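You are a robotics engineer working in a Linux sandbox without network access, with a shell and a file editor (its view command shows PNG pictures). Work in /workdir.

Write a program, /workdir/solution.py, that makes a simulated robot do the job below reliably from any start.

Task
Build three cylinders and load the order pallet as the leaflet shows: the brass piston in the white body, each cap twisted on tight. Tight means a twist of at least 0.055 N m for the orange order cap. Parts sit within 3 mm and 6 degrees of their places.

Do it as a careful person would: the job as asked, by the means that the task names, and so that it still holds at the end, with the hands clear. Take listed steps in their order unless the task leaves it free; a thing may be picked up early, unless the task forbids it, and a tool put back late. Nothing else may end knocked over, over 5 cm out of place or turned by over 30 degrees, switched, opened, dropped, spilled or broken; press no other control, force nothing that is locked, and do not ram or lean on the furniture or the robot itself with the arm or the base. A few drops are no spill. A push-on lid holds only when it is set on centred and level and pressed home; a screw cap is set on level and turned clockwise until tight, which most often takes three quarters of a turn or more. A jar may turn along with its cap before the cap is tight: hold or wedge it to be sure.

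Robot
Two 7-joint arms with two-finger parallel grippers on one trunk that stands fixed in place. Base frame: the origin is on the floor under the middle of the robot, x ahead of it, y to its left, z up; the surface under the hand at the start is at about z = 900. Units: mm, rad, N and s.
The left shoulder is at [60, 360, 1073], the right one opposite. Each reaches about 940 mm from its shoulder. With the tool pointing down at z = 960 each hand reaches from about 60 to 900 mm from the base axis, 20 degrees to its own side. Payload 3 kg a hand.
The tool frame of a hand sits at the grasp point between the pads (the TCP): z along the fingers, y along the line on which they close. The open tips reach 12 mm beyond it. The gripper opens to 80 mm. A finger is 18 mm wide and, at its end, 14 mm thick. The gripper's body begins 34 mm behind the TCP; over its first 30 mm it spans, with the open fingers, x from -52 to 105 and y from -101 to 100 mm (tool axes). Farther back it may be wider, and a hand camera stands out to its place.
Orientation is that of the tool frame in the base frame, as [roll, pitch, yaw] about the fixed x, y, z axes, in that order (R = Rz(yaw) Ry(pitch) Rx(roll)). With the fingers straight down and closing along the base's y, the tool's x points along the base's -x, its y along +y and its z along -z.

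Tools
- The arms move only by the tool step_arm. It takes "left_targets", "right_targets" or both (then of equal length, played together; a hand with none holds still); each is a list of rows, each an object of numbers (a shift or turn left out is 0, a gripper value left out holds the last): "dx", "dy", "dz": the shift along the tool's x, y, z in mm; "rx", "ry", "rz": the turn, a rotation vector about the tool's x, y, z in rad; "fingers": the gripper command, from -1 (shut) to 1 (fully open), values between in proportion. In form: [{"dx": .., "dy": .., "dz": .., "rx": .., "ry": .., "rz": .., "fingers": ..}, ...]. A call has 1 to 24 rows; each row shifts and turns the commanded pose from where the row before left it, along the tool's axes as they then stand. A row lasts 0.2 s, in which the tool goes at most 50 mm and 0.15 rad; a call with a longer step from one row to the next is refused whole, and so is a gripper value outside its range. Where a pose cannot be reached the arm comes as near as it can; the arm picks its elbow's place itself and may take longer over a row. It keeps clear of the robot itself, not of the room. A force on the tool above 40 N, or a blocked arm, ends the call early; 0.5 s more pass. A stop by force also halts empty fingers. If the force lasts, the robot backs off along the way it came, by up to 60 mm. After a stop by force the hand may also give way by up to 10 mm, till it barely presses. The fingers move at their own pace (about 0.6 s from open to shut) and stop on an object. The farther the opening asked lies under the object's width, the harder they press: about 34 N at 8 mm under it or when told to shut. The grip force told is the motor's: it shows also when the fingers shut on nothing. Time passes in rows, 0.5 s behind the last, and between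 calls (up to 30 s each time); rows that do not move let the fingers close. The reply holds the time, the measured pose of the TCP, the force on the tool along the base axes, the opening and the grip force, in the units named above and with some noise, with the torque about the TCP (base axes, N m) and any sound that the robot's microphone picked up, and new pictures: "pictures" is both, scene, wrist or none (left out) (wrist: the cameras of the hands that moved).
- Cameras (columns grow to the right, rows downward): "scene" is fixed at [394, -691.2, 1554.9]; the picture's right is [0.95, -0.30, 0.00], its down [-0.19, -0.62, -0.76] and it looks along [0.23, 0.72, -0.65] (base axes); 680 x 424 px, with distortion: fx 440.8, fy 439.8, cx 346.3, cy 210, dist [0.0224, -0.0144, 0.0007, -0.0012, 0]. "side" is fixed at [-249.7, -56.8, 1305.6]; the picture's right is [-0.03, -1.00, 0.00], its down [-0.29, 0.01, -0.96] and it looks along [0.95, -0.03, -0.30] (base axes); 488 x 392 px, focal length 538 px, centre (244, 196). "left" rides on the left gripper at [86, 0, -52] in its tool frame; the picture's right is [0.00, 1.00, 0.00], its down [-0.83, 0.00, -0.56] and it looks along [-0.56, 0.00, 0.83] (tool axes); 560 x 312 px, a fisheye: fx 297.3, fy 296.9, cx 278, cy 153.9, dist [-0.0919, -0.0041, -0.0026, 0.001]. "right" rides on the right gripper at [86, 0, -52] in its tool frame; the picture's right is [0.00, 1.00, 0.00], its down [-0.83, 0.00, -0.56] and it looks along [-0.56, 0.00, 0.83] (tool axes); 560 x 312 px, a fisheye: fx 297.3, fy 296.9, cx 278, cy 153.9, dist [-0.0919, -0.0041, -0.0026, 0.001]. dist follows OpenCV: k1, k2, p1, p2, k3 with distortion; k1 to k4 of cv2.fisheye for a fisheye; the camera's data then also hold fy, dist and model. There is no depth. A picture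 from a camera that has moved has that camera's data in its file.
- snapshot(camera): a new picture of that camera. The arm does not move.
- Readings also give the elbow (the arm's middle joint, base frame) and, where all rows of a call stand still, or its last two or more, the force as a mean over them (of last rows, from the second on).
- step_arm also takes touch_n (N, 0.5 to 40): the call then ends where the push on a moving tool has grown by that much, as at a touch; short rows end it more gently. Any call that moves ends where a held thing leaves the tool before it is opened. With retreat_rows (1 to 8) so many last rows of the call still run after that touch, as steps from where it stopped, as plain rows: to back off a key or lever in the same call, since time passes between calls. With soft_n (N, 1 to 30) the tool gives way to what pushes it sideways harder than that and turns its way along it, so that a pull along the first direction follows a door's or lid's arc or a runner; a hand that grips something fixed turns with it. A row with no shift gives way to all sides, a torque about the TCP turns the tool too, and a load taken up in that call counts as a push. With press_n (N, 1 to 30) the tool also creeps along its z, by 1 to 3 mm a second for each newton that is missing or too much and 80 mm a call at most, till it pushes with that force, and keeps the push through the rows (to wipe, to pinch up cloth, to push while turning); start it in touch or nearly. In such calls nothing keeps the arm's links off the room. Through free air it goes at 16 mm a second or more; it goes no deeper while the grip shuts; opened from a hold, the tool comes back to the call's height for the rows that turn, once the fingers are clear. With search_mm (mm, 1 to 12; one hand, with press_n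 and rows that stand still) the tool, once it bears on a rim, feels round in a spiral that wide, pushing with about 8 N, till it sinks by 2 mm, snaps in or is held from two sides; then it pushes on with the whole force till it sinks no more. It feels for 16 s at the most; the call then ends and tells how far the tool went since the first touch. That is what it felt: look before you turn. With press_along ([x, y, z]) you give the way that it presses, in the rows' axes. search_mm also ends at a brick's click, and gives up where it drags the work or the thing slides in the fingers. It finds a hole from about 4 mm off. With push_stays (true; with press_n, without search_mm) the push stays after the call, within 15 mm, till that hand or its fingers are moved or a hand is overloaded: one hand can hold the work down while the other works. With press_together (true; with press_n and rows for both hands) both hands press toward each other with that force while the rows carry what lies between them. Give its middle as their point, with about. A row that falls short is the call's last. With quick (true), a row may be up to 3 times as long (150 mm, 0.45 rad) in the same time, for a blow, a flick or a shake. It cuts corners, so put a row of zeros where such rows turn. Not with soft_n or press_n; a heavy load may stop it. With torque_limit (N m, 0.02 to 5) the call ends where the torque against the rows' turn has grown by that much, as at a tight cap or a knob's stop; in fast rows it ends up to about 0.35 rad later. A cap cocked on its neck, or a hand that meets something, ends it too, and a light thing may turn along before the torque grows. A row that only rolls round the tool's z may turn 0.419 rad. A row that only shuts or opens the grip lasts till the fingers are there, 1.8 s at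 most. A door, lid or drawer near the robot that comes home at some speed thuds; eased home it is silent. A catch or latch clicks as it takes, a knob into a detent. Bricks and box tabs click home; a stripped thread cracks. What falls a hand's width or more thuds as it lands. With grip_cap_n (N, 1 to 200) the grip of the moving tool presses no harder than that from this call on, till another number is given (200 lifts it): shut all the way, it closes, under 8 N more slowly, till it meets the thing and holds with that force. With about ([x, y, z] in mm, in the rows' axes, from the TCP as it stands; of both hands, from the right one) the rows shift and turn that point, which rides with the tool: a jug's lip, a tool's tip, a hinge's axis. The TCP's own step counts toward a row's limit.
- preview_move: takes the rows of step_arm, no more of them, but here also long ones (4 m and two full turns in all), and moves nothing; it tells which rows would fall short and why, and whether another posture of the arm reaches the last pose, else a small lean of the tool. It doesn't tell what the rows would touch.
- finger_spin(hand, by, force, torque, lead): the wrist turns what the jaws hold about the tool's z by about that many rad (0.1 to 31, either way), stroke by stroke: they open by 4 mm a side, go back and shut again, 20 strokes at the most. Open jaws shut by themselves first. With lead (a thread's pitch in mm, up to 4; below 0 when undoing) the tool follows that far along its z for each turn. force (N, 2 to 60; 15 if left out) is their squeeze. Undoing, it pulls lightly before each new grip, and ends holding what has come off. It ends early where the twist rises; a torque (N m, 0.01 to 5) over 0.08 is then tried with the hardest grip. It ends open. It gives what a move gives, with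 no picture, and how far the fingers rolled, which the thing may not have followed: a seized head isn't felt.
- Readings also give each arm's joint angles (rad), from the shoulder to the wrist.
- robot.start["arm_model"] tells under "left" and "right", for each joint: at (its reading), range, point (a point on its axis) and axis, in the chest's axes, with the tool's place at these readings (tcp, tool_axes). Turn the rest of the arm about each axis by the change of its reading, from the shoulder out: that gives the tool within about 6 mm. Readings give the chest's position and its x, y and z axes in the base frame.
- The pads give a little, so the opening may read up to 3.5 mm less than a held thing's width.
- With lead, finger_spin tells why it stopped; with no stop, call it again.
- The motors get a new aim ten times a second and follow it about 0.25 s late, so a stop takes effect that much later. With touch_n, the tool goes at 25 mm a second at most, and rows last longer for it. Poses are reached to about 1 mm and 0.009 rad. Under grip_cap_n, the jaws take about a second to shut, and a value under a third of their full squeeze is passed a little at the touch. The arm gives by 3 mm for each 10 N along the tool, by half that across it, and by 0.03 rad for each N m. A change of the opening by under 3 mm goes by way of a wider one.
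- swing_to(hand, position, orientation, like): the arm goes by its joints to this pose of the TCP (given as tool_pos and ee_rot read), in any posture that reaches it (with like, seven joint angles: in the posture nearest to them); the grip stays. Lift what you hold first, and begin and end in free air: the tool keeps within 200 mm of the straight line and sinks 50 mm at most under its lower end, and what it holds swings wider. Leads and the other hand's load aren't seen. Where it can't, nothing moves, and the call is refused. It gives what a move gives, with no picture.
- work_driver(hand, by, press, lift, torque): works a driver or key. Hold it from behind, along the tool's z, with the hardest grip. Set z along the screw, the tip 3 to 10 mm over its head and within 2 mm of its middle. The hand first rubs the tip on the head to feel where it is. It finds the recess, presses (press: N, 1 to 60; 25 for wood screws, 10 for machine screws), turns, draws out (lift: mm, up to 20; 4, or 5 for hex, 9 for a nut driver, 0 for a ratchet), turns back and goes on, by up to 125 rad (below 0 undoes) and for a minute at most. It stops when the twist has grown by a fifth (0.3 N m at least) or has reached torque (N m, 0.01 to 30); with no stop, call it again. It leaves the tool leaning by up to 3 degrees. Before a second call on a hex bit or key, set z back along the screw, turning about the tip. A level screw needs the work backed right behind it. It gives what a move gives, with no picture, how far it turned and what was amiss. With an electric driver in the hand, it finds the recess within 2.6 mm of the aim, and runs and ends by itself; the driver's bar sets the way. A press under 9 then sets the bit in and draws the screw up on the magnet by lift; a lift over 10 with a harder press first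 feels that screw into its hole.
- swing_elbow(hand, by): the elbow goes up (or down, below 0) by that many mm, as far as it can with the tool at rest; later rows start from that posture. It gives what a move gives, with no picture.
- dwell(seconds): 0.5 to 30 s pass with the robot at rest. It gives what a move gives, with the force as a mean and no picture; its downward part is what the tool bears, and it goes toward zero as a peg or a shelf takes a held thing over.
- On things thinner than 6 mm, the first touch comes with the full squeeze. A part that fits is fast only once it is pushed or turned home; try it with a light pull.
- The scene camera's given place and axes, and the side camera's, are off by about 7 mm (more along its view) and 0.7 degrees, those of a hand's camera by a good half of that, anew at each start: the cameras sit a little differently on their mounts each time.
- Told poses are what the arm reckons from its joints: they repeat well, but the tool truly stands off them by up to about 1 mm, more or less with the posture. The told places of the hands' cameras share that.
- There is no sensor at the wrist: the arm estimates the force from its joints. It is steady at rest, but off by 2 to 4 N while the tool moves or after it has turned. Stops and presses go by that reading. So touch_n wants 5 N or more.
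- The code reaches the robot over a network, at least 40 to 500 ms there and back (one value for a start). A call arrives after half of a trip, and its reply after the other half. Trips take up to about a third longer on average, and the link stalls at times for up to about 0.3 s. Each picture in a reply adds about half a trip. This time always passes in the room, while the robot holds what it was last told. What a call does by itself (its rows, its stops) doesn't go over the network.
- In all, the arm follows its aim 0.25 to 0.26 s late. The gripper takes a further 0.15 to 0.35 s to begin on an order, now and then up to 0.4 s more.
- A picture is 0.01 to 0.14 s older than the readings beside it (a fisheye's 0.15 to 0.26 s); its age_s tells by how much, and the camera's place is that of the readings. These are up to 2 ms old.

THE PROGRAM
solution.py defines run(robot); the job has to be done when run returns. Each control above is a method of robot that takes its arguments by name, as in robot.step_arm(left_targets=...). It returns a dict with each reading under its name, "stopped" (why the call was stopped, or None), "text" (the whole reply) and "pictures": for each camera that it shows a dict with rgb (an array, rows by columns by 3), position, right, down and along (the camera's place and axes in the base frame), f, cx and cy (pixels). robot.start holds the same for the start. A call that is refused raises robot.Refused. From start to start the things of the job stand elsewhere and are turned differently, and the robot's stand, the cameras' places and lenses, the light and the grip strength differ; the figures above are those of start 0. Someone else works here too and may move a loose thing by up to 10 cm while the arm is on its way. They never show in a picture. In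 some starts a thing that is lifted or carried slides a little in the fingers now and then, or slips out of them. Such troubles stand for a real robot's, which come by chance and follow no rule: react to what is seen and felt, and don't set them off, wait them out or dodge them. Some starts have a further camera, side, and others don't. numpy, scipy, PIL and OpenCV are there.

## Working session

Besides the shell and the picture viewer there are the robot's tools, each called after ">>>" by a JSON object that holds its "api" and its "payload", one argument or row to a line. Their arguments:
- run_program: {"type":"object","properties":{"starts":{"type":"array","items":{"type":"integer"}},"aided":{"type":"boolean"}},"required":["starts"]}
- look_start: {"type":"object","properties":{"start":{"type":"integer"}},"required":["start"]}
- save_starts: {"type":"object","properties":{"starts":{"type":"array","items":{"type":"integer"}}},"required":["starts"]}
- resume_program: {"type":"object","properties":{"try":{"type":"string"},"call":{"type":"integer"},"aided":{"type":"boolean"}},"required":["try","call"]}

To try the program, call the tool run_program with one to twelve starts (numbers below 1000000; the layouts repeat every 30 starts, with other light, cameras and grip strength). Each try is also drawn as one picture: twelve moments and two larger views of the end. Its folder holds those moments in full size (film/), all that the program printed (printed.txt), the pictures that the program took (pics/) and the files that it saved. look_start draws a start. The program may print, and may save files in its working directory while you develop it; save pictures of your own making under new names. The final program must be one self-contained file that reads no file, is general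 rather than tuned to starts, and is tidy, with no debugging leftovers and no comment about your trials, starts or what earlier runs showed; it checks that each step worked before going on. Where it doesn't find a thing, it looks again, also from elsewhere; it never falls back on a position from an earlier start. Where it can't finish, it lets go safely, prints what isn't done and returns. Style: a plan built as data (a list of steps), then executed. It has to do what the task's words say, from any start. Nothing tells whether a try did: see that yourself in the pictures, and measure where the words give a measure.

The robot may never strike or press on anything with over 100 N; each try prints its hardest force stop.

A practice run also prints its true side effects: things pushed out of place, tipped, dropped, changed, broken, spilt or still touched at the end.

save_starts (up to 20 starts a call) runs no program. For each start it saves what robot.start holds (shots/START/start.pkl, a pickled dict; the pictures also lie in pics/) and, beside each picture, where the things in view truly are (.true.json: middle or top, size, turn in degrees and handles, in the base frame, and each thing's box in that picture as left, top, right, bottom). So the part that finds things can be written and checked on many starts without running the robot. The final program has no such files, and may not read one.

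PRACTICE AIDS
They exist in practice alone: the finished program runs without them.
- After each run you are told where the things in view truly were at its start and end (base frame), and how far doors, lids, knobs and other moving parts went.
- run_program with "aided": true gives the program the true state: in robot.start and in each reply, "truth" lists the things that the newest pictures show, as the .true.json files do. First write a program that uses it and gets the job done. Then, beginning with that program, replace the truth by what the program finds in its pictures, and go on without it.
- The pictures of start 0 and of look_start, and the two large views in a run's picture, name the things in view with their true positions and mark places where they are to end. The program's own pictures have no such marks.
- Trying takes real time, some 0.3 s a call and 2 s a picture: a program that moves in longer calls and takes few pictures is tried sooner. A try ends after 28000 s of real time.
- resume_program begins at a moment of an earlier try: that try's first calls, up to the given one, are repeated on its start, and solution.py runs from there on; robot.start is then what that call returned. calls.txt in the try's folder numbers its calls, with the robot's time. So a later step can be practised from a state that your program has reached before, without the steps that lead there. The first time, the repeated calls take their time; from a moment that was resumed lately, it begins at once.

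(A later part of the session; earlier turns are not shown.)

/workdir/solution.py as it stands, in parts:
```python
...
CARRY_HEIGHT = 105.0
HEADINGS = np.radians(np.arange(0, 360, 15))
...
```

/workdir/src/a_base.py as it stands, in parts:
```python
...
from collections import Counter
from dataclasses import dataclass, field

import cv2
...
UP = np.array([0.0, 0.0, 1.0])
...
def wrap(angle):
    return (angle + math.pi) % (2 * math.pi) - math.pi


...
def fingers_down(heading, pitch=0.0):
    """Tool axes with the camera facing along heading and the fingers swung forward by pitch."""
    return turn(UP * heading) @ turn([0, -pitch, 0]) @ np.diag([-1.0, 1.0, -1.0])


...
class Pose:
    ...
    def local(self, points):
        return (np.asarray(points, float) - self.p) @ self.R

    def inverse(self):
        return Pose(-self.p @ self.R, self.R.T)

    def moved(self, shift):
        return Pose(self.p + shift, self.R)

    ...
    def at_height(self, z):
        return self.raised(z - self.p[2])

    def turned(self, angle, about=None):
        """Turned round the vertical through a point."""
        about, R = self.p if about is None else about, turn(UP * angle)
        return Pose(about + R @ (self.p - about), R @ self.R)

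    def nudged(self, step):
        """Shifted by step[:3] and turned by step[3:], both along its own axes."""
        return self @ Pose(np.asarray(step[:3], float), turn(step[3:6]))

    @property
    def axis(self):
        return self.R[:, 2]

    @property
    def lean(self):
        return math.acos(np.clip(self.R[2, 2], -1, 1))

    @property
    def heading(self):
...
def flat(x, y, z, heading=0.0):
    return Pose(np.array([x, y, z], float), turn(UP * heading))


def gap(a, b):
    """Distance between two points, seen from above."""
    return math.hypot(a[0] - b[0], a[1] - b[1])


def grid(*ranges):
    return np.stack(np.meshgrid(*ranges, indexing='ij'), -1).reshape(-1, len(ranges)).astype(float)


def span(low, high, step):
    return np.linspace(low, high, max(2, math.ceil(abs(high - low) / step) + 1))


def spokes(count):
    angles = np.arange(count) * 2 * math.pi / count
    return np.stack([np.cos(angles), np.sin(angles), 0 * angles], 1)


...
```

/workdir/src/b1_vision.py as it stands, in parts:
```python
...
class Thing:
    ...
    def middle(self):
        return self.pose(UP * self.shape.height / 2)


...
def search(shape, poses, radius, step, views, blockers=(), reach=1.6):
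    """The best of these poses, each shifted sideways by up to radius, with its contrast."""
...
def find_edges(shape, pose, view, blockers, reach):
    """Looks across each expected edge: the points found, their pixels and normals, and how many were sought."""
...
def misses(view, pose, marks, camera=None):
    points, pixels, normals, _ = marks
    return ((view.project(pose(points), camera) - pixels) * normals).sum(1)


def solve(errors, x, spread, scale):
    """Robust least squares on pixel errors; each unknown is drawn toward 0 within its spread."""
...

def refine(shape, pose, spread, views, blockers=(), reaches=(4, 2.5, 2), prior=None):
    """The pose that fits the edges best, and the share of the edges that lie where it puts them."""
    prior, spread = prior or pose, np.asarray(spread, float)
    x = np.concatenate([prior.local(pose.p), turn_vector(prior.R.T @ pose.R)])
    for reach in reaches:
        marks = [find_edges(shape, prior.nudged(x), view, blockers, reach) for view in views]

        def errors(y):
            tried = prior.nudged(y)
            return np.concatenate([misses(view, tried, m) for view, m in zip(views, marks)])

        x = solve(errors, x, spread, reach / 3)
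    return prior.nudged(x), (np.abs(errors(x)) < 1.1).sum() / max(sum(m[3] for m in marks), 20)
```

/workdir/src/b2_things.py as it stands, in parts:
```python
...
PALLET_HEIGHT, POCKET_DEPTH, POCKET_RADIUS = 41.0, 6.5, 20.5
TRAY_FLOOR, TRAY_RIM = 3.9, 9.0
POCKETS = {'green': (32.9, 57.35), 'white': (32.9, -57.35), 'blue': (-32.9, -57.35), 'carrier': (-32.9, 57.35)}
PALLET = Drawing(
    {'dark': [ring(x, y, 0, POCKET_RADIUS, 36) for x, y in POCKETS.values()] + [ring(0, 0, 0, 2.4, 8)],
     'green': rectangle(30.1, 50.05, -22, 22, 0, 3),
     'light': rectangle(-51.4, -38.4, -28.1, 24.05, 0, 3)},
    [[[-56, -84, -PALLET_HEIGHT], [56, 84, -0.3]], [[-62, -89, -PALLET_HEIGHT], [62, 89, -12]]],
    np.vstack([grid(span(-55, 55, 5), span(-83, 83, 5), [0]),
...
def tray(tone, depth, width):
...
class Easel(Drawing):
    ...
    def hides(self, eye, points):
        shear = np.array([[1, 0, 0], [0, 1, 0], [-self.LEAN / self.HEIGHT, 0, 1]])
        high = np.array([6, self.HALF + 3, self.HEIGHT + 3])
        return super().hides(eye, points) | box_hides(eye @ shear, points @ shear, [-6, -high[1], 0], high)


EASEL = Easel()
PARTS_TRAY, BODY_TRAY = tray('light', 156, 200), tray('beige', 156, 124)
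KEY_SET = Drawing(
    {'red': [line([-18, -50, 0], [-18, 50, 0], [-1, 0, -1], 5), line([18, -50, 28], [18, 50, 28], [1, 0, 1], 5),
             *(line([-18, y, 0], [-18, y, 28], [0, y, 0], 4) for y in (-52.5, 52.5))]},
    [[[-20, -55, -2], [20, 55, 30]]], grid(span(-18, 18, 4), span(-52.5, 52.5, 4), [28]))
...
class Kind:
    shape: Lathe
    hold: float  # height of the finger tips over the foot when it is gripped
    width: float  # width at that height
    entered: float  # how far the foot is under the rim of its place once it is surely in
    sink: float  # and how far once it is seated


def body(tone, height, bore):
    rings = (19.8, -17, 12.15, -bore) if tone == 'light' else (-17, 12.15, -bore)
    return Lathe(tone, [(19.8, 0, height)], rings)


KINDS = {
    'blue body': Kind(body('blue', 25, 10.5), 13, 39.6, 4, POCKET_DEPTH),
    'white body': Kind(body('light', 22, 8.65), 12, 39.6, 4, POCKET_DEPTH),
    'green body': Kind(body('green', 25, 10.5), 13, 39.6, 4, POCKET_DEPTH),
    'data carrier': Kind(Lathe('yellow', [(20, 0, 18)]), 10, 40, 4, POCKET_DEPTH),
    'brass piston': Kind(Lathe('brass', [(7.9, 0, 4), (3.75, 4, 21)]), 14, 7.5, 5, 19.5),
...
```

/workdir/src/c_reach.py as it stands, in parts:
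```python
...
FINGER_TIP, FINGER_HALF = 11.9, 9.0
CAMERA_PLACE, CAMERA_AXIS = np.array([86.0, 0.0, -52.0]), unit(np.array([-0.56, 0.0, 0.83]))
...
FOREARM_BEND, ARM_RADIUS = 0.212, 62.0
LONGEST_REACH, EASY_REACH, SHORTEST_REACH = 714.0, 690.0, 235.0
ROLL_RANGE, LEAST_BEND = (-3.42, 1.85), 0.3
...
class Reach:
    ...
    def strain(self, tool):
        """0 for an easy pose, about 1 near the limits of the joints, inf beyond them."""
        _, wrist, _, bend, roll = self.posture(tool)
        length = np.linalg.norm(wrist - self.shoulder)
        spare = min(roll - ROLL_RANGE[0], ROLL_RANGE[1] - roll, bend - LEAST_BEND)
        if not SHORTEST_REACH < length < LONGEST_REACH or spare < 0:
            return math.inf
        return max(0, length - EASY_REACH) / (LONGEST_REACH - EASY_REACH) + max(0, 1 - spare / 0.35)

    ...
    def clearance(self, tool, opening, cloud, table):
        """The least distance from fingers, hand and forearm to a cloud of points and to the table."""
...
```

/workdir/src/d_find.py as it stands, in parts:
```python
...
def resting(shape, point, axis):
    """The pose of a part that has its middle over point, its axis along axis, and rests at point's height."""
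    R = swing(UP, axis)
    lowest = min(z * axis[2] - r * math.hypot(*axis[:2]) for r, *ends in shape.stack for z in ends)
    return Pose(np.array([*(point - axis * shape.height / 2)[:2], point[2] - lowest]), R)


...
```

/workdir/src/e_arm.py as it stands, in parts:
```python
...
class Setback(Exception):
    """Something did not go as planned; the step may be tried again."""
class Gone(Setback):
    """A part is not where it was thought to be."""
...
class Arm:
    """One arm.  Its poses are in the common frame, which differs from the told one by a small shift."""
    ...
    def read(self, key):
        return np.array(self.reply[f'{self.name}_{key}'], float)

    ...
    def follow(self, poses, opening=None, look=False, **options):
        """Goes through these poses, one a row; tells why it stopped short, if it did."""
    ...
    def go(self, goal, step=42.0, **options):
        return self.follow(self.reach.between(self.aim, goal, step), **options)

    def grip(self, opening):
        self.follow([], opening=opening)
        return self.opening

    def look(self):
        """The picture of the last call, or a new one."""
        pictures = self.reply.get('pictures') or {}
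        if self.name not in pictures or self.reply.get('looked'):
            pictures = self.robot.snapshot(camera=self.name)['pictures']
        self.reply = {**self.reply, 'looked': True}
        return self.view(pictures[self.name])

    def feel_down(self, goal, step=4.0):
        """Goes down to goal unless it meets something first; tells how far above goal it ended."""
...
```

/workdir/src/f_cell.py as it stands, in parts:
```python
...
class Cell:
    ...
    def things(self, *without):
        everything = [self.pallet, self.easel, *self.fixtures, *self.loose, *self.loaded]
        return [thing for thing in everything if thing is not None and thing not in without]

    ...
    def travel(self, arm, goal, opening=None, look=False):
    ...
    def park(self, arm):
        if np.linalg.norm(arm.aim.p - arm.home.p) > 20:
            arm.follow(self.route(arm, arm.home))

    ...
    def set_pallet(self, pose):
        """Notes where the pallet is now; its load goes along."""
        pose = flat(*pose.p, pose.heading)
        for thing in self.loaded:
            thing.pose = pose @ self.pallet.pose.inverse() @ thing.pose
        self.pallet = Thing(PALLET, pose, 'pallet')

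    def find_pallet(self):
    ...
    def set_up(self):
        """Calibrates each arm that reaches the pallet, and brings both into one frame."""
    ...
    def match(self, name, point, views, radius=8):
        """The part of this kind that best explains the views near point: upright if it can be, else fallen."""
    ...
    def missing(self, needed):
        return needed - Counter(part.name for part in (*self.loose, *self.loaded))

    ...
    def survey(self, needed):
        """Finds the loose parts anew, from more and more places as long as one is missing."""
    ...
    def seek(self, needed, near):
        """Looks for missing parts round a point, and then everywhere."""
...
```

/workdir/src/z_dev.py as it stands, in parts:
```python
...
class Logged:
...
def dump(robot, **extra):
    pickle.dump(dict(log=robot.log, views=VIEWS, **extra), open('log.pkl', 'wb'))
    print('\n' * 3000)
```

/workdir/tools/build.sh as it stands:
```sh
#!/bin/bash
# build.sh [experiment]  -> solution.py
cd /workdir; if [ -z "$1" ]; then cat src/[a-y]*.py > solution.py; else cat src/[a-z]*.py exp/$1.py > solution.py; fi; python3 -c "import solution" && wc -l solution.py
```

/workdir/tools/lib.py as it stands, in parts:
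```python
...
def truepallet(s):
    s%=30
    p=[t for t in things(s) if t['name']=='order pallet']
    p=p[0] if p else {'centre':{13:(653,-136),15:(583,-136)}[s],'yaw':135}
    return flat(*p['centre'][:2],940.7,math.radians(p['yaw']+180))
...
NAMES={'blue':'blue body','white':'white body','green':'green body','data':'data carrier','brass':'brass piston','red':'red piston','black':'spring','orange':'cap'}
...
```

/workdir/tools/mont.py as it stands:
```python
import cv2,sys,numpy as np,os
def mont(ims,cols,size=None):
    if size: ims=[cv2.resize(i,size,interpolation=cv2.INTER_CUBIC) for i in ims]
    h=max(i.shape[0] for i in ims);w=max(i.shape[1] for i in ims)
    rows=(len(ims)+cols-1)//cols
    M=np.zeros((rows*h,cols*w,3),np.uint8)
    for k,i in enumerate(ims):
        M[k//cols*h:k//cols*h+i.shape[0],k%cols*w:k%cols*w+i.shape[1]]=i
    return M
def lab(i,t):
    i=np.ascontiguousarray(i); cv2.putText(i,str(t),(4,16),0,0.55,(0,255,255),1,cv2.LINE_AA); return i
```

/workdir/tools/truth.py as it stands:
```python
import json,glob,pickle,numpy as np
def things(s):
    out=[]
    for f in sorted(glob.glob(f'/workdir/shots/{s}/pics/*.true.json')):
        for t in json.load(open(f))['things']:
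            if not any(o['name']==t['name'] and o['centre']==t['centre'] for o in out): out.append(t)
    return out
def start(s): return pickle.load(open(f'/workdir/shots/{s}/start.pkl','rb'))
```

```bash
cd /workdir && python3 - <<'E'
def sub(f,a,b,n=1):
    s=open(f).read(); assert a in s,(f,a); open(f,'w').write(s.replace(a,b,n))
f='src/b1_vision.py'
s=open(f).read(); i=s.index('def refine(')
s=s[:i]+'''def refine(shape, pose, spread, views, blockers=(), reaches=(4, 2.5, 2), frame=None):
    """The pose that fits the edges best, and the share of the edges that lie where it puts them.

    spread tells how far the pose may be off along and about the axes of frame.
    """
    frame, x = frame or pose, np.zeros(6)
    offset = frame.inverse() @ pose
    for reach in reaches:
        marks = [find_edges(shape, frame.nudged(x) @ offset, view, blockers, reach) for view in views]

        def errors(y):
            tried = frame.nudged(y) @ offset
            return np.concatenate([misses(view, tried, m) for view, m in zip(views, marks)])

        x = solve(errors, x, np.asarray(spread, float), reach / 3)
    return frame.nudged(x) @ offset, (np.abs(errors(x)) < 1.1).sum() / max(sum(m[3] for m in marks), 20)
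'''
open(f,'w').write(s)
sub('src/c_reach.py','LONGEST_REACH, EASY_REACH, SHORTEST_REACH = 714.0, 690.0, 235.0','SHORTEST_REACH, LONGEST_REACH = 216.0, 714.0')
sub('src/c_reach.py','''        if not SHORTEST_REACH < length < LONGEST_REACH or spare < 0:
            return math.inf
        return max(0, length - EASY_REACH) / (LONGEST_REACH - EASY_REACH) + max(0, 1 - spare / 0.35)''',
'''        slack = min(length - SHORTEST_REACH, LONGEST_REACH - length)
        if slack < 0 or spare < 0:
            return math.inf
        return max(0, 1 - slack / 24) + max(0, 1 - spare / 0.35)''')
sub('src/a_base.py','''    @property
    def axis(self):''','''    def sunk(self, height):
        return self.raised(-height)

    @property
    def axis(self):''') if False else None
E
cat > src/g_hands.py <<'E'

# ---------------------------------------------------------------- choosing grasps

FINE_HEADINGS = np.radians(np.arange(0, 360, 10))
PITCHES = (0, 0.1, -0.1, 0.2, -0.2, 0.3, -0.3, 0.4, -0.4)
STEEP_PITCHES = (0.5, -0.5, -0.6, -0.7, -0.85)
RIGHTING_LEAN = 0.62


@dataclass
class Grasp:
    cost: float
    arm: Arm = None
    part: Thing = None
    grip: Pose = None  # the tool in the part's frame
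    opening: float = 0.0


NO_GRASP = Grasp(math.inf)


def finger_drop(R):
    """How far the lowest corner of the finger tips lies under the TCP."""
    return -FINGER_TIP * R[2, 2] + FINGER_HALF * abs(R[2, 0])


def standing_grip(name, heading, pitch):
    R = fingers_down(heading, pitch)
    return Pose(UP * KINDS[name].hold - FINGER_TIP * R[:, 2], R)


def lying_grips(part, pitch):
    """Grips across a fallen part, from the side from which the hand can then swing it upright."""
    axis, floor = part.pose.axis, part.cloud[:, 2].min()
    R = fingers_down(math.atan2(axis[1], axis[0]) + math.pi * (pitch > 0), pitch)
    point = part.pose(UP * KINDS[part.name].lying_hold)
    beyond = np.clip((point[2] - floor - 0.8 - FINGER_HALF * abs(R[2, 0])) / -R[2, 2], 0, 5)
    return [part.pose.inverse() @ Pose(point - (FINGER_TIP - beyond) * R[:, 2], R)]


def upright_pitch(held):
    """The pitch of the hand at which a held part stands upright."""
    return math.atan2(-held.axis[0], -held.axis[2])


class Planner(Cell):
    """Chooses how to take parts and where to turn the hand."""

    def rate(self, arm, tool, opening, cloud, limit=math.inf):
        """How awkward a pose is: 0 if it is easy, inf if it cannot be taken or is worse than limit."""
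        cost = arm.reach.strain(tool)
        if cost < limit:
            cost = max(cost, arm.reach.strain(tool.at_height(self.table + CARRY_HEIGHT)))
        if cost >= limit:
            return math.inf
        room = arm.reach.clearance(tool, opening, cloud, self.table)
        return cost + 0.4 * max(0, 8 - room) if room > 1.2 else math.inf

    def turning(self, tool):
        return 0.05 * abs(wrap(tool.heading - self.site.heading))

    def best_grasp(self, arm, part, grips):
        best, cloud, blockers, width = NO_GRASP, self.cloud(part), self.things(part), KINDS[part.name].width
        for grip in grips:
            tool = part.pose @ grip
            for opening, cost in ((width + 14, self.turning(tool)), (width + 6, self.turning(tool) + 0.8)):
                cost += self.rate(arm, tool, opening, cloud, best.cost - cost)
                if cost < best.cost:
                    eye = tool.raised(40)(CAMERA_PLACE)
                    cost += 1.5 * any(thing.hides(eye, part.middle[None])[0] for thing in blockers)
                if cost < best.cost:
                    best = Grasp(cost, arm, part, grip, opening)
        return best

    def best_setting(self, arm, name, tools, cloud):
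        """The cost of the easiest of these poses for letting a part go, and that pose."""
        best = math.inf, None
        for tool in tools:
            cost = self.turning(tool)
            cost += self.rate(arm, tool, KINDS[name].width + 9, cloud, best[0] - cost)
            if cost < best[0]:
                best = cost, tool
        return best

    def mouth(self, pocket):
        """The middle of the opening that the next part goes into."""
        stack = self.stacks[pocket]
        return stack[0].pose(UP * stack[0].shape.height) if stack else self.pallet.pose([*POCKETS[pocket], 0])

    def pocket_setting(self, arm, name, held, pocket):
        goal = self.mouth(pocket) - UP * KINDS[name].entered
        tools = [flat(*goal, heading) @ held.inverse() for heading in HEADINGS]
        return self.best_setting(arm, name, tools, self.cloud(*self.stacks[pocket]))

    def direct_grasp(self, part, pocket):
        """The grasp with which one arm can best take a part straight to its place."""
        best = NO_GRASP
        for pitch in PITCHES if part.pose.lean < 0.5 else ():
            for arm in self.workers:
                extra = 5 * abs(pitch) + 0.3 * (arm is not self.active)
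                if extra < best.cost:
                    extra += self.pocket_setting(arm, part.name, standing_grip(part.name, 0, pitch).inverse(), pocket)[0]
                if extra < best.cost:
                    grasp = self.best_grasp(arm, part, [standing_grip(part.name, h, pitch) for h in FINE_HEADINGS])
                    grasp = replace(grasp, cost=grasp.cost + extra)
                    best = min(best, grasp, key=lambda grasp: grasp.cost)
        return best

    def free_spots(self, *without):
        """Places on the trays' floors, the roomiest first."""
        cloud = self.cloud(*without)
        cloud = cloud[cloud[:, 2] < self.table + 60]
        spots = [spot for tray in self.trays for spot in
                 tray.pose(grid(*(span(32 - half, half - 32, 22) for half in tray.shape.half), [TRAY_FLOOR]))]
        rooms = [np.linalg.norm(cloud[:, :2] - spot[:2], axis=1).min() for spot in spots]
        return [spots[i] for i in np.argsort(rooms)[::-1] if rooms[i] > 26]

    def tray_setting(self, arm, name, held, spot, cloud):
        """How best to let a held part go at spot, so nearly upright that it comes to stand."""
        shape, upright, best = KINDS[name].shape, upright_pitch(held), (math.inf, None)
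        for pitch in sorted({float(np.clip(upright, -0.85 + k, 0.5 - k)) for k in (0, 0.1, 0.2)},
                            key=lambda pitch: abs(pitch - upright)):
            lean, tools = abs(pitch - upright), []
            for heading in HEADINGS if lean < RIGHTING_LEAN and best[1] is None else ():
                tool = Pose(np.zeros(3), fingers_down(heading, pitch))
                part = tool @ held
                lift = max(-part(shape.cloud)[:, 2].min(), finger_drop(tool.R) + 0.8)
                tools.append(tool.moved(spot - part.p * [1, 1, 0] + UP * lift))
            cost, tool = self.best_setting(arm, name, tools, cloud)
            best = min(best, (cost + 5 * lean, tool), key=lambda option: option[0])
        return best

    def relay_grasp(self, part):
        """The grasp with which a part can best be taken to a tray, and stood up there if it has fallen."""
        best, spots, cloud = NO_GRASP, self.free_spots(part), self.cloud(part)
        for pitch in PITCHES + STEEP_PITCHES:
            for arm in self.workers:
                standing = part.pose.lean < 0.5
                grips = [standing_grip(part.name, h, pitch) for h in FINE_HEADINGS] if standing else lying_grips(part, pitch)
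                grasp = self.best_grasp(arm, part, grips) if abs(pitch) < best.cost else NO_GRASP
                if grasp.cost + abs(pitch) < best.cost:
                    costs = (self.tray_setting(arm, part.name, grasp.grip.inverse(), spot, cloud)[0] for spot in spots)
                    cost = next((cost for cost in costs if cost < math.inf), math.inf)
                    best = min(best, replace(grasp, cost=grasp.cost + abs(pitch) + cost), key=lambda grasp: grasp.cost)
        return best

    def best_stroke(self, cap):
        """The arm, the first tool pose and the angle of the best clockwise turn of a cap."""
        cloud, best = self.cloud(*next(stack for stack in self.stacks.values() if cap in stack)), (math.inf,)
        step = FINE_HEADINGS[1]
        for pitch in PITCHES[:5]:
            for arm in self.workers:
                extra = 8 * abs(pitch) + 0.3 * (arm is not self.active)
                if extra >= best[0]:
                    continue
                tools = [Pose(cap.pose.p) @ standing_grip('cap', -heading, pitch) for heading in FINE_HEADINGS]
                costs = 2 * [self.rate(arm, tool, 52, cloud) for tool in tools]
                for first, tool in enumerate(tools):
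                    for count in (8, 12, 16, 20):
                        cost = extra + max(costs[first:first + count + 1]) + (20 - count) / 16 + self.turning(tool)
                        if cost < best[0]:
                            best = cost, arm, tool, count * step
        if best[0] == math.inf:
            raise Setback('the cap is out of reach')
        return best[1:]


# ---------------------------------------------------------------- handling the parts

HIGH_LOOK = 75.0
CAP_FLANGE, CAP_GRIP = 4.3, 3.0
LOCKING_TURN, TIGHT = 1.2, 0.055


class Hands(Planner):
    """Picks parts up, sets them down and twists the caps."""

    def __init__(self, robot):
        super().__init__(robot)
        self.held = None  # the part in the active hand, with its pose in the tool frame

    def measure(self, part, views, radius):
        """Corrects a loose part's pose from close views; tells whether the part is there."""
        shape, blockers, lying = part.shape, self.things(part), part.pose.lean > 0.5
        score, pose = search(shape, [part.pose], radius, 1, views, blockers, 2.5)
        if part.name == 'cap' and not lying:
            pose, _ = refine(shape, pose, [3, 3, 2, 0.1, 0.1, 0], views, blockers, (5, 3, 2))
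            pose = self.settle(shape, pose if pose.lean > 0.07 else Pose(pose.p))
        frame = Pose(pose(UP * shape.height / 2))
        pose, share = refine(shape, pose, [3, 3, 0.5, 0, 0, 0.2 * lying], views, blockers, (5, 3, 2), frame)
        if score < 0.3 or share < 0.4:
            return False
        part.pose, part.score = pose, share
        return True

    def settle(self, shape, pose):
        """The pose moved up or down so that the part rests on what is under it."""
        points = pose(shape.cloud)
        lowest = points[points[:, 2].argmin()] if pose.lean > 0.01 else pose.p
        return pose.raised(float(self.floor(lowest)) - lowest[2])

    def pick(self, grasp):
        """Looks at the part twice on the way down, grips it and checks its width."""
        arm, part, kind = grasp.arm, grasp.part, KINDS[grasp.part.name]
        self.travel(arm, (part.pose @ grasp.grip).raised(HIGH_LOOK), opening=grasp.opening + 20, look=True)
        views = [arm.look()]
        if not self.measure(part, views, 7):
            raise Gone(part)
        tool = part.pose @ grasp.grip
        if self.rate(arm, tool, grasp.opening, self.cloud(part)) == math.inf:
            raise Setback(f'the {part.name} has to be gripped in another way')
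        over = part.cloud[:, 2].max() + finger_drop(tool.R) - tool.p[2] + 8
        arm.move(tool.raised(over + 8), opening=grasp.opening, look=True)
        views.append(arm.look())
        if not self.measure(part, views, 2):
            raise Gone(part)
        tool = part.pose @ grasp.grip
        arm.move(tool.raised(over))
        if arm.feel_down(tool) > 2:
            raise Gone(part)
        held = Thing(part.shape, arm.tool.inverse() @ part.pose, part.name)
        if abs(arm.grip(0) + 1 - kind.width) > 3:
            arm.grip(grasp.opening)
            raise Gone(part)
        self.loose.remove(part)
        self.held = held

    def measure_held(self, view):
        """Corrects the held part's pose in the hand from a picture; returns the part as it is in the room."""
        held = self.held
        if self.active.opening < KINDS[held.name].width - 4:
            raise Setback(f'the {held.name} has slipped out')
        frame = view.tool.nudged([0, 0, FINGER_TIP - 3, 0, 0, 0])
        pose, held.score = refine(held.shape, view.tool @ held.pose, [1.5, 0.7, 0.6, 0.005, 0.02, 0], [view],
                                  (), (6, 3, 2), frame)
        held.pose = view.tool.inverse() @ pose
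        return Thing(held.shape, pose)

    def measure_mouth(self, pocket, view, *blockers):
        """Corrects the poses of the pallet and of the body in this pocket from a close view."""
        pose, share = refine(PALLET, self.pallet.pose, [2, 2, 1, 0, 0, 0.02], [view], [*self.loaded, *blockers], (6, 3, 2))
        if share < 0.45:
            raise Setback('the pallet is not where it was')
        self.set_pallet(pose)
        self.pallet.score = share
        if self.stacks[pocket]:
            body, *inside = self.stacks[pocket]
            others = [part for part in self.loaded if part is not body and (part not in inside or part.name == 'cap')]
            seat = self.pallet.pose @ flat(*POCKETS[pocket], -POCKET_DEPTH)
            body.pose, body.score = refine(body.shape, seat, [0.6, 0.6, 0, 0, 0, 0], [view],
                                           [self.pallet, *others, *blockers])

    def place(self, pocket):
        """Lowers the held part into the pocket, or into the body that stands there, and lets go."""
        arm, name, kind = self.active, self.held.name, KINDS[self.held.name]
        _, tool = self.pocket_setting(arm, name, self.held.pose, pocket)
        if tool is None:
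            raise Setback('its place cannot be reached')
        heading = (tool @ self.held.pose).heading

        def over(height):
            return flat(*self.mouth(pocket), heading).raised(height) @ self.held.pose.inverse()

        for height, way in ((24, partial(self.travel, arm)), (10, arm.move)):
            way(over(height), look=True)
            view = arm.look()
            self.measure_mouth(pocket, view, self.measure_held(view))
        arm.move(over(5))
        depth = kind.sink + 1.5
        if name != 'cap':
            depth = min(depth, over(0).p[2] - finger_drop(over(0).R) - self.mouth(pocket)[2] - 1)
        if depth - arm.feel_down(over(-depth), 2) < kind.entered:
            arm.follow([], press_n=8, search_mm=3, press_along=(-arm.tool.R[2]).tolist())
        self.stacks[pocket].append(Thing(kind.shape, Pose(self.mouth(pocket) - UP * kind.sink), name))
        return self.let_go()

    def let_go(self):
        """Opens the hand, lifts it and looks at what it left."""
        arm, self.held = self.active, None
        arm.grip(arm.opening + 10)
        arm.move(arm.tool.raised(50), look=True)
        return arm.look()

    def put_down(self, pocket=None):
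        """Stands the held part on a tray, where it can best be taken on to pocket."""
        arm, held, cloud, options = self.active, self.held, self.cloud(), []
        for spot in self.free_spots():
            cost, tool = self.tray_setting(arm, held.name, held.pose, spot, cloud)
            if tool is not None:
                part = Thing(held.shape, Pose(spot), held.name)
                options.append((cost + (min(self.direct_grasp(part, pocket).cost, 20) if pocket else 0), tool, part))
            if options and options[-1][0] < 1.5 or len(options) > 8 and min(o[0] for o in options) < 20:
                break
        if not options:
            raise Setback('there is no room on the trays')
        _, tool, part = min(options, key=lambda option: option[0])
        self.travel(arm, tool.raised(14))
        arm.feel_down(tool.raised(-0.3), 2)
        view = self.let_go()
        self.loose.append(self.match(part.name, part.pose.p, [view], 12))

    def grip_cap(self, pocket):
        """Feels the height of a cap that lies on its body and grips its rim.

        Returns the arm, how far it can turn, and how far the cap stands above its seat.
        """
        body, cap = self.stacks[pocket][0], self.stacks[pocket][-1]
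        arm, tool, stroke = self.best_stroke(cap)
        self.travel(arm, tool.raised(40), opening=60, look=True)
        view = arm.look()
        self.measure_mouth(pocket, view)
        seat = self.mouth(pocket) + UP * CAP_FLANGE
        grip = Pose(cap.pose.p).inverse() @ tool
        cap.pose = Pose(self.mouth(pocket) - UP * KINDS['cap'].sink)
        tool = cap.pose @ grip
        tool = tool.at_height(seat[2] + finger_drop(tool.R))
        arm.move(tool.raised(12), opening=0)
        raised = arm.feel_down(tool.raised(-3), 2) - 3
        if not -2 < raised < 6.5:
            raise Setback('the cap does not lie flat on its body')
        arm.move(tool.raised(raised + 8), opening=54, look=True)
        view = arm.look()
        pose, cap.score = refine(cap.shape, cap.pose.raised(raised), [1, 1, 0.2, 0, 0, 0], [view], [body])
        tool = (pose @ grip).at_height(seat[2] + raised - CAP_GRIP - FINGER_TIP * tool.R[2, 2])
        if arm.feel_down(tool, 3) > 1 or abs(arm.grip(0) + 1 - KINDS['cap'].width) > 3:
            raise Setback('the cap could not be gripped')
        return arm, stroke, raised

    def tighten(self, pocket, press):
        """One clockwise stroke on a cap: lightly till it drops between the lugs, then pressed till it locks.

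        Returns the twist that it held at the end.
        """
        arm, stroke, raised = self.grip_cap(pocket)
        seat = arm.tool.p[2] - raised
        while arm.tool.p[2] > seat + 2 and stroke > 0.1:
            stroke -= arm.twist(0.2, 5)
        twist = 0.0
        if arm.tool.p[2] < seat + 2 and stroke > LOCKING_TURN:
            arm.twist(LOCKING_TURN, press, push_stays=True)
            twist = arm.mean_twist()
            arm.grip(54)
            twist -= arm.mean_twist()
        arm.grip(54)
        arm.aim = arm.tool
        arm.move(arm.tool.raised(50), look=True)
        arm.look()
        return twist
E
cat > src/h_job.py <<'E'

# ---------------------------------------------------------------- the job

@dataclass(frozen=True)
class Step:
    action: str
    part: str
    pocket: str

    def __str__(self):
        return f'{self.action} the {self.part} ({self.pocket} pocket)'


CYLINDERS = {'blue': 'red piston', 'white': 'brass piston', 'green': 'red piston'}
PLAN = [
    *(Step('load', f'{colour} body', colour) for colour in CYLINDERS),
    *(Step('load', piston, colour) for colour, piston in CYLINDERS.items()),
    *(Step('load', 'spring', colour) for colour in CYLINDERS),
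    *(Step(action, 'cap', colour) for colour in CYLINDERS for action in ('load', 'tighten')),
    Step('load', 'data carrier', 'carrier'),
]
NEEDED = Counter(step.part for step in PLAN if step.action == 'load')
ATTEMPTS = 7


class Job:
    """Carries out the plan, step by step."""

    def __init__(self, robot):
        self.cell = Hands(robot)

    def prepare(self):
        self.cell.find_pallet()
        self.cell.set_up()
        self.cell.survey(NEEDED)

    def load(self, step, attempt):
        cell = self.cell
        parts = [part for part in cell.loose if part.name == step.part]
        if not parts:
            cell.survey(NEEDED)
            raise Setback(f'no {step.part} is in sight')
        grasp = min((cell.direct_grasp(part, step.pocket) for part in parts), key=lambda grasp: grasp.cost)
        if grasp.cost > 6:
            relay = min((cell.relay_grasp(part) for part in parts), key=lambda grasp: grasp.cost)
            if relay.cost + 2 < grasp.cost:
                cell.pick(relay)
                cell.put_down(step.pocket)
                return False
        if grasp is NO_GRASP:
            cell.survey(NEEDED)
            raise Setback(f'the {step.part} cannot be gripped')
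        cell.pick(grasp)
        cell.place(step.pocket)
        return True

    def tighten(self, step, attempt):
        return self.cell.tighten(step.pocket, min(30, 20 + 3 * attempt)) > 1.3 * TIGHT

    def recover(self, setback):
        """Gets the hand empty and clear, and finds again what was lost."""
        cell, arm = self.cell, self.cell.active
        near = setback.part.pose.p if isinstance(setback, Gone) else arm.tool.p
        if isinstance(setback, Gone):
            cell.loose.remove(setback.part)
        if cell.held is not None and arm.opening > KINDS[cell.held.name].width - 4:
            cell.put_down()
        cell.held = None
        if cell.missing(NEEDED):
            cell.seek(NEEDED, near)

    def persist(self, step):
        """Tries a step until it has worked; tells whether it did."""
        setback = None
        for attempt in range(ATTEMPTS):
            try:
                if setback is not None:
                    self.recover(setback)
                setback = None
                if getattr(self, step.action)(step, attempt):
                    return True
            except Setback as trouble:
                setback = trouble
                print(f'setback, {step}: {setback}')
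        return False

    def carry_out(self):
        self.prepare()
        failed = []
        for step in PLAN:
            if any(other.pocket == step.pocket for other in failed) or not self.persist(step):
                failed.append(step)
        for arm in self.cell.arms:
            self.cell.park(arm)
        print('not done: ' + '; '.join(map(str, failed)) if failed else 'done')


def run(robot):
    Job(robot).carry_out()
E
python3 - <<'E'
def sub(f,a,b,n=1):
    s=open(f).read(); assert a in s,(f,a); open(f,'w').write(s.replace(a,b,n))
import os; os.chdir('/workdir')
sub('src/a_base.py','from dataclasses import dataclass, field\n','from dataclasses import dataclass, field, replace\nfrom functools import partial\n')
sub('src/e_arm.py','''    def grip(self, opening):''','''    def move(self, goal, **options):
        stopped = self.go(goal, **options)
        if stopped:
            raise Setback(stopped)

    def twist(self, angle, press, **options):
        """Turns clockwise round the vertical through the finger tips while pressing down; returns the angle."""
        about = self.aim([0, 0, FINGER_TIP])
        poses = [self.aim.turned(-a, about) for a in span(0, angle, 0.1)[1:]]
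        stopped = self.follow(poses, press_n=press, press_along=(-self.aim.R[2]).tolist(), **options)
        if stopped:
            raise Setback(stopped)
        return angle

    def mean_twist(self):
        """The torque on the tool about the vertical, as a mean of several readings."""
        readings = []
        for _ in range(8):
            self.reply = self.robot.dwell(seconds=0.5)
            readings.append(self.read('ft_torque')[2])
        return np.mean(readings)

    def grip(self, opening):''')
sub('src/b2_things.py','''    sink: float  # and how far once it is seated
''','''    sink: float  # and how far once it is seated

    @property
    def lying_hold(self):
        """Where along its axis it is gripped once it has fallen over."""
        return self.hold + 1 if self.width < self.shape.radius else self.shape.height / 2
''')
E
cat > exp/full.py <<'E'
def _truth(robot):
    T=robot.last.get('truth') or []; return (T['things'] if isinstance(T,dict) else T)
def _near(robot,p,r=25):
    return ' | '.join('%s %s y%d t%d z%s'%(t['name'].split()[0],[int(v) for v in t['centre'][:2]],t['yaw'],t['tilt'],[int(v) for v in t['foot_top_z']]) for t in _truth(robot) if t['size'][0]<45 and gap(t['centre'],p)<r)
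def trace(cls,name,after=None,before=None):
    f=getattr(cls,name)
    def g(s,*a,**k):
        R=s.robot
        if before: print('#%d t%.0f %s>'%(len(R.log),R.last['clock'],name),before(s,*a,**k))
        t0=time.process_time()
        try: r=f(s,*a,**k)
        except Setback as e:
            print('#%d   %s raised %s'%(len(R.log),name,str(e)[:80])); raise
        if after: print('#%d   %s:'%(len(R.log),name),after(s,r,*a,**k))
        return r
    setattr(cls,name,g)
def _tl(s,t): return 'h%d p%.2f'%(math.degrees(wrap(t.heading-s.site.heading)),-t.R[2,0])
def _held(s): return 'held %s ax %s sh%.2f'%(s.held.pose.p,s.held.pose.axis[:2]*57.3,s.held.score)
trace(Cell,'set_up',lambda s,r:[(a.name,a.mount[:3],np.degrees(a.mount[3:]),a.shift) for a in s.workers]+[s.pallet.pose.p])
trace(Cell,'survey',lambda s,r,n:[(p.name,round(float(p.score),2),*map(int,s.site.local(p.middle)[:2]))+(('L',) if p.pose.lean>.5 else ()) for p in s.loose])
trace(Cell,'seek',lambda s,r,*a:[(p.name,round(float(p.score),2),*map(int,s.site.local(p.middle)[:2]))+(('L',) if p.pose.lean>.5 else ()) for p in s.loose[-1:]])
trace(Hands,'pick',lambda s,r,g:'w%.1f '%g.arm.opening+_held(s),lambda s,g:'%s %s at %s cost %.1f %s open %.0f'%(g.arm.name,g.part.name,s.site.local(g.part.pose.p),g.cost,_tl(s,g.part.pose@g.grip),g.opening))
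trace(Hands,'measure',lambda s,r,p,v,rad:'v%d %s %s lean %.0f sh%.2f  T %s'%(v[-1].index,r,p.pose.p,math.degrees(p.pose.lean),p.score,_near(s.robot,p.pose.p)))
trace(Hands,'measure_held',lambda s,r,v:'v%d '%v.index+_held(s)+' w%.1f'%s.active.opening)
trace(Hands,'measure_mouth',lambda s,r,k,v,*b:'v%d pallet %s %.2f sh%.2f'%(v.index,s.pallet.pose.p,math.degrees(s.pallet.pose.heading),s.pallet.score)+(' body %s sh%.2f'%(s.pallet.pose.local(s.stacks[k][0].pose.p)[:2]-POCKETS[k],s.stacks[k][0].score) if s.stacks[k] else '')+' '+_tl(s,v.tool))
trace(Hands,'place',lambda s,r,k:'v%d T %s'%(r.index,_near(s.robot,s.mouth(k))))
trace(Hands,'put_down',lambda s,r,*a:'%s %s lean %.1f sc %.2f'%(s.loose[-1].name,s.site.local(s.loose[-1].pose.p),s.loose[-1].pose.lean,s.loose[-1].score))
trace(Hands,'grip_cap',lambda s,r,k:'%s stroke %.1f raised %.1f w%.1f %s T %s'%(r[0].name,r[1],r[2],r[0].opening,_tl(s,r[0].tool),_near(s.robot,s.mouth(k))))
trace(Hands,'tighten',lambda s,r,k,p:'twist %.3f T %s'%(r,_near(s.robot,s.mouth(k))))
trace(Arm,'feel_down',lambda s,r,g,*a:'short %.1f err %s F %s'%(r,(s.tool.p-g.p)[:2],s.read('contact_force')))
trace(Arm,'twist',lambda s,r,a,p,**k:'%.1f z %.1f Tz %.2f'%(a,s.tool.p[2],s.read('ft_torque')[2]))
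_rows=Arm.rows
def rows(s,r,**k):
    x=_rows(s,r,**k)
    if 'search_mm' in k: print('#%d   SEARCH'%len(s.robot.log),[l for l in s.reply['text'].split('\n') if not l.startswith(('left','right','chest','clock'))])
    return x
Arm.rows=rows
def run(robot):
    import traceback
    robot=Logged(robot); job=Job(robot)
    try: job.carry_out()
    except Exception: print(traceback.format_exc())
    print('END t',robot.last['clock'],len(robot.log))
    c=job.cell
    dump(robot,site=c.site and (c.site.p,c.site.R))
E
tools/build.sh full
```

```text
1687 solution.py
```

```bash
cd /workdir && wc -l src/*.py exp/full.py && cat >> tools/lib.py <<'E'
class FakeRobot:
    def __init__(s,n): s.start=start(n%30)
def simcell(s):
    """A Hands with the true layout of start s."""
    c=Hands(FakeRobot(s)); c.workers=c.arms; P=truepallet(s).at_height(941); c.set_pallet(P); c.site=P.at_height(900)
    T=things(s%30); g=lambda n:([t for t in T if t['name']==n]+[None])[0]
    def frame(n,u,v):
        t=g(n); 
        if not t: return c.site@flat(u,v,0)
        h=math.radians(t['yaw']+90); h=P.heading+wrap(2*(h-P.heading))/2
        return flat(*t['centre'][:2],900,h)
    c.easel=Thing(EASEL,frame('order leaflet',236,40)@flat(-96.5,0,0))
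    c.trays=[Thing(PARTS_TRAY,frame('order parts tray',10,-206)),Thing(BODY_TRAY,frame('order body tray',10,168))]
    c.fixtures=c.trays+[Thing(KEY_SET,frame('hex key set',117,54))]
    for t in T:
        if t['size'][0]<45:
            n=NAMES[t['name'].split()[0]]; sh=KINDS[n].shape
            pose=flat(*t['centre'][:2],t['foot_top_z'][0])
            if t['tilt']>45: pose=resting(sh,pose.p,spokes(12)[1])
            c.loose.append(Thing(sh,pose,n))
    if gap(c.arms[1].reach.shoulder,P.p)>800: c.workers=c.arms[:1]
    return c
E
cat > /tmp/p1.py <<'E'
exec(open('/workdir/tools/lib.py').read())
for s in map(int,sys.argv[1:]):
    c=simcell(s); c.active=c.workers[0]; out=[]; t0=time.time()
    for st in PLAN:
        if st.action=='tighten':
            a,tool,k=c.best_stroke(c.stacks[st.pocket][-1]); 
            if k<3.4 or abs(tool.R[2,0])>.01: out.append(f'tw {st.pocket} {a.name[0]} {k:.1f} p{-tool.R[2,0]:.1f}')
            continue
        parts=[p for p in c.loose if p.name==st.part]; kind=KINDS[st.part]
        if parts:
            g=min((c.direct_grasp(p,st.pocket) for p in parts),key=lambda g:g.cost)
            if g.cost>6:
                r=min((c.relay_grasp(p) for p in parts),key=lambda g:g.cost)
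                out.append(f'{st.part} {[c.site.local(p.pose.p)[:2].round() for p in parts]} direct {g.cost:.1f} RELAY {r.cost:.1f}'+(f' {r.arm.name[0]} p{-(r.part.pose@r.grip).R[2,0]:.1f}' if r.arm else ' NONE'))
                if r.cost+2<g.cost: g=r
            elif g.cost>2: out.append(f'{st.part} {g.cost:.1f} p{-g.grip.R[2,0]:.1f}')
            c.loose.remove(g.part or parts[0]); c.active=g.arm or c.active
        else: out.append(st.part+' unseen')
        c.stacks[st.pocket].append(Thing(kind.shape,Pose(c.mouth(st.pocket)-UP*kind.sink),st.part))
    print(s,'%.0fs'%(time.time()-t0),out,flush=True)
E
(python3 /tmp/p1.py $(seq 0 2 29) > /tmp/o1 2>&1 &  python3 /tmp/p1.py $(seq 1 2 29) > /tmp/o2 2>&1; wait); cat /tmp/o1 /tmp/o2 | sort -n
```

```text
  142 src/a_base.py
  300 src/b1_vision.py
   80 src/b2_things.py
   96 src/c_reach.py
   61 src/d_find.py
  142 src/e_arm.py
  343 src/f_cell.py
  348 src/g_hands.py
   99 src/h_job.py
   31 src/z_dev.py
   45 exp/full.py
 1687 total
0 31s ['white body 2.5 p0.2', 'tw blue r 2.1 p-0.0', 'tw white r 1.4 p-0.0', 'cap 2.6 p-0.0']
1 27s ['white body 2.9 p-0.3', 'spring 2.1 p-0.0', 'spring 2.7 p-0.0', 'tw blue r 2.1 p-0.0', 'cap 2.1 p0.4', 'tw white r 1.4 p-0.0', 'cap 2.6 p-0.0', 'data carrier 2.0 p0.1']
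2 11s ['red piston 3.4 p-0.4', 'spring 2.9 p-0.4', 'spring [array([-95., -83.])] direct inf RELAY inf NONE', 'tw blue l 1.4 p-0.1', 'tw white l 2.1 p-0.0', 'cap [array([ -36., -140.])] direct inf RELAY 4.0 l p-0.5']
3 13s ['cap 2.5 p-0.0', 'tw blue l 2.1 p-0.0', 'cap 2.6 p-0.0', 'tw white l 2.1 p-0.0', 'cap 2.6 p-0.0']
4 18s ['spring 3.4 p0.3', 'tw blue r 2.1 p-0.0', 'tw white r 1.4 p-0.0', 'cap 2.6 p-0.0']
5 19s ['red piston 2.5 p-0.4', 'tw blue r 2.1 p-0.0', 'tw white r 1.4 p-0.0', 'cap 2.6 p-0.0']
6 34s ['white body 2.6 p0.2', 'tw blue l 2.1 p-0.0', 'tw white l 1.4 p-0.0', 'cap 2.5 p-0.0']
7 6s ['tw blue r 2.1 p-0.0', 'tw white r 1.4 p-0.0', 'data carrier [array([ 95., 305.])] direct inf RELAY 2.4 l p-0.6']
8 19s ['spring 2.5 p-0.0', 'tw blue l 2.1 p-0.0', 'tw white l 2.1 p-0.0']
9 28s ['tw blue r 2.1 p-0.0', 'cap 2.5 p-0.0', 'tw white r 1.4 p-0.0', 'cap 2.8 p-0.0', 'data carrier 3.2 p0.2']
10 12s ['spring 3.6 p0.2', 'tw blue l 2.1 p-0.0', 'tw white l 2.1 p-0.0', 'cap 2.6 p-0.0']
11 27s ['tw blue r 2.1 p-0.0', 'cap 2.6 p-0.0', 'tw white r 1.4 p-0.0', 'cap 2.6 p-0.0']
12 46s ['white body 4.4 p-0.4', 'spring 3.3 p0.1', 'tw blue r 2.1 p-0.0', 'cap 2.5 p-0.0', 'tw white r 1.4 p-0.0', 'cap 2.5 p-0.0', 'data carrier 2.9 p0.2']
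13 15s ['white body 2.7 p0.2', 'tw blue r 2.1 p-0.0', 'tw white r 1.4 p-0.0', 'cap 2.6 p-0.0', 'data carrier 2.7 p-0.0']
14 26s ['white body 4.0 p-0.4', 'tw blue r 2.1 p-0.0', 'tw white r 1.4 p-0.0', 'cap 2.5 p-0.0']
15 22s ['white body 4.3 p0.4', 'tw blue r 2.1 p-0.0', 'cap 2.6 p-0.0', 'tw white r 1.4 p-0.0', 'cap 2.8 p-0.0']
16 15s ['red piston 3.2 p0.2', 'spring [array([ 106., -130.])] direct inf RELAY inf NONE', 'tw blue l 2.1 p-0.0', 'cap 2.6 p-0.0', 'tw white l 2.1 p-0.0', 'cap 2.6 p-0.0']
17 11s ['tw blue l 2.1 p-0.0', 'tw white l 2.1 p-0.0', 'cap 2.6 p-0.0']
18 36s ['white body 2.8 p-0.3', 'tw blue r 2.1 p-0.0', 'tw white r 1.4 p-0.0', 'cap 2.6 p-0.0', 'data carrier 2.1 p0.1']
19 48s ['spring [array([107., -29.])] direct inf RELAY inf NONE', 'tw blue r 2.1 p-0.0', 'cap 2.2 p-0.0', 'tw white l 1.4 p-0.0', 'cap 2.5 p-0.0']
20 17s ['green body [array([176., 257.])] direct inf RELAY 3.4 l p-0.6', 'tw blue l 2.1 p-0.0', 'tw white l 2.1 p-0.0', 'cap 2.5 p-0.0']
21 22s ['white body 2.1 p-0.0', 'tw blue l 2.1 p-0.0', 'tw white l 2.1 p-0.0', 'cap 2.6 p-0.0']
22 24s ['white body 4.1 p-0.4', 'tw blue r 2.1 p-0.0', 'tw white r 1.4 p-0.0', 'data carrier 2.3 p0.1']
23 7s ['tw blue l 2.1 p-0.0', 'tw white l 2.1 p-0.0', 'cap 3.4 p-0.3']
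24 23s ['blue body 2.5 p0.3', 'red piston 2.0 p-0.4', 'tw blue l 2.1 p-0.0', 'tw white l 1.4 p-0.0', 'cap 2.5 p-0.0']
25 35s ['blue body 3.8 p-0.4', 'spring 2.2 p-0.4', 'tw blue r 2.1 p-0.0', 'tw white r 1.4 p-0.0', 'cap 2.1 p-0.1', 'data carrier [array([ 33., 343.])] direct inf RELAY 2.1 l p-0.6']
26 31s ['white body [array([ 71., 298.])] direct inf RELAY 1.8 l p-0.6', 'tw blue r 2.1 p-0.0', 'cap 2.5 p-0.0', 'tw white r 1.4 p-0.0', 'cap 2.8 p-0.0']
27 19s ['spring [array([106., -30.])] direct inf RELAY inf NONE', 'tw blue l 2.1 p-0.0', 'tw white l 2.1 p-0.0', 'cap 2.6 p-0.0']
28 34s ['blue body [array([ 63., 325.])] direct inf RELAY 1.1 l p-0.6', 'spring 2.6 p-0.0', 'tw blue r 2.1 p-0.0', 'tw white r 1.4 p-0.0', 'cap 2.5 p-0.0', 'data carrier 2.5 p0.2']
29 32s ['tw blue r 2.1 p-0.0', 'tw white r 1.4 p-0.0', 'cap 2.6 p-0.0', 'data carrier 3.2 p0.2']
```

>>> {"api": "run_program", "payload": {
  "starts": [0,3],
  "aided": true
}}

```text
start 0: the program ran to its end; ended at 795 s after 437 calls; force stops 2, the hardest at 40 N; side effects: none; picture: runs/015_start0/film.png
truly, at the start (base frame, mm): green order body middle [764.0, 73.0, 916.0], turned 47.0 degrees; red order piston middle [512.0, -4.0, 910.0], turned -92.0 degrees; black order spring middle [433.0, -243.0, 911.0], turned -142.0 degrees; white order body middle [865.0, 160.0, 911.0], turned 42.0 degrees; brass order piston middle [557.0, -362.0, 910.0], turned 174.0 degrees; black order spring middle [472.0, -273.0, 911.0], turned 51.0 degrees; blue order body middle [810.0, 203.0, 912.0], turned -99.0 degrees; red order piston middle [523.0, -280.0, 910.0], turned 92.0 degrees; black order spring middle [549.0, -175.0, 911.0], turned -14.0 degrees; data carrier middle [738.0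, 132.0, 913.0], turned -135.0 degrees; orange order cap middle [647.0, -137.0, 904.0], turned -141.0 degrees; orange order cap middle [447.0, -150.0, 908.0], turned 45.0 degrees; orange order cap middle [400.0, -197.0, 908.0], turned 45.0 degrees; order parts tray middle [479.0, -183.0, 904.0], turned -135.0 degrees; order pallet middle [618.0, -30.0, 920.0], turned 135.0 degrees; order leaflet middle [794.0, -192.0, 1033.0], turned -135.0 degrees
truly, at the end (base frame, mm): green order body middle [683.0, -6.0, 947.0], turned 18.0 degrees; red order piston middle [553.0, -35.0, 948.0], turned 150.0 degrees; black order spring middle [598.0, -83.0, 949.0], turned 6.0 degrees; white order body middle [599.0, -83.0, 946.0], turned 155.0 degrees; brass order piston middle [598.0, -84.0, 948.0], turned -154.0 degrees; black order spring middle [683.0, -8.0, 949.0], turned 28.0 degrees; blue order body middle [554.0, -35.0, 947.0], turned 135.0 degrees; red order piston middle [683.0, -7.0, 948.0], turned 68.0 degrees; black order spring middle [552.0, -35.0, 949.0], turned -118.0 degrees; data carrier middle [639.0, 43.0, 944.0], turned -135.0 degrees; orange order cap middle [599.0, -83.0, 957.0], turned -172.0 degrees; orange order cap middle [554.0, -35.0, 960.0], turned 156.0 degrees; orange order cap middle [683.0, -6.0, 960.0], turned -62.0 degrees; order parts tray middle [480.0, -183.0, 904.0], turned -135.0 degrees

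start 3: the program ran to its end; ended at 725 s after 455 calls; force stops 1, the hardest at 40 N; side effects: none; picture: runs/015_start3/film.png
truly, at the start (base frame, mm): green order body middle [378.0, 501.0, 916.0], turned -90.0 degrees; red order piston middle [530.0, 86.0, 910.0], turned 173.0 degrees; black order spring middle [518.0, 233.0, 907.0], turned 158.0 degrees; white order body middle [478.0, 659.0, 911.0], turned 168.0 degrees; brass order piston middle [317.0, 391.0, 910.0], turned 69.0 degrees; black order spring middle [437.0, 215.0, 911.0], turned 97.0 degrees; blue order body middle [458.0, 501.0, 916.0], turned -10.0 degrees; red order piston middle [315.0, 131.0, 910.0], turned -81.0 degrees; black order spring middle [314.0, 84.0, 907.0], turned 132.0 degrees; data carrier middle [399.0, 683.0, 909.0], turned -24.0 degrees; orange order cap middle [464.0, 102.0, 908.0], turned 125.0 degrees; orange order cap middle [369.0, 212.0, 908.0], turned 14.0 degrees; orange order cap middle [372.0, 94.0, 908.0], turned 90.0 degrees; order parts tray middle [418.0, 160.0, 904.0], turned -90.0 degrees; order body tray middle [418.0, 534.0, 904.0], turned -90.0 degrees; order pallet middle [408.0, 366.0, 920.0], turned -180.0 degrees
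truly, at the end (base frame, mm): green order body middle [438.0, 424.0, 947.0], turned 129.0 degrees; red order piston middle [374.0, 308.0, 948.0], turned 136.0 degrees; black order spring middle [374.0, 307.0, 949.0], turned 122.0 degrees; white order body middle [440.0, 310.0, 946.0], turned 131.0 degrees; brass order piston middle [441.0, 311.0, 948.0], turned 38.0 degrees; black order spring middle [440.0, 311.0, 949.0], turned 100.0 degrees; blue order body middle [374.0, 309.0, 947.0], turned -91.0 degrees; red order piston middle [438.0, 424.0, 948.0], turned -166.0 degrees; black order spring middle [437.0, 423.0, 949.0], turned 39.0 degrees; data carrier middle [372.0, 424.0, 944.0], turned -24.0 degrees; orange order cap middle [374.0, 309.0, 960.0], turned -82.0 degrees; orange order cap middle [440.0, 310.0, 957.0], turned -106.0 degrees; orange order cap middle [438.0, 424.0, 960.0], turned -85.0 degrees; order pallet middle [406.0, 367.0, 920.0], turned -179.0 degrees; hex key set middle [525.0, 420.0, 914.0], turned -90.0 degrees; order leaflet middle [646.0, 424.0, 1033.0], turned -89.0 degrees
```

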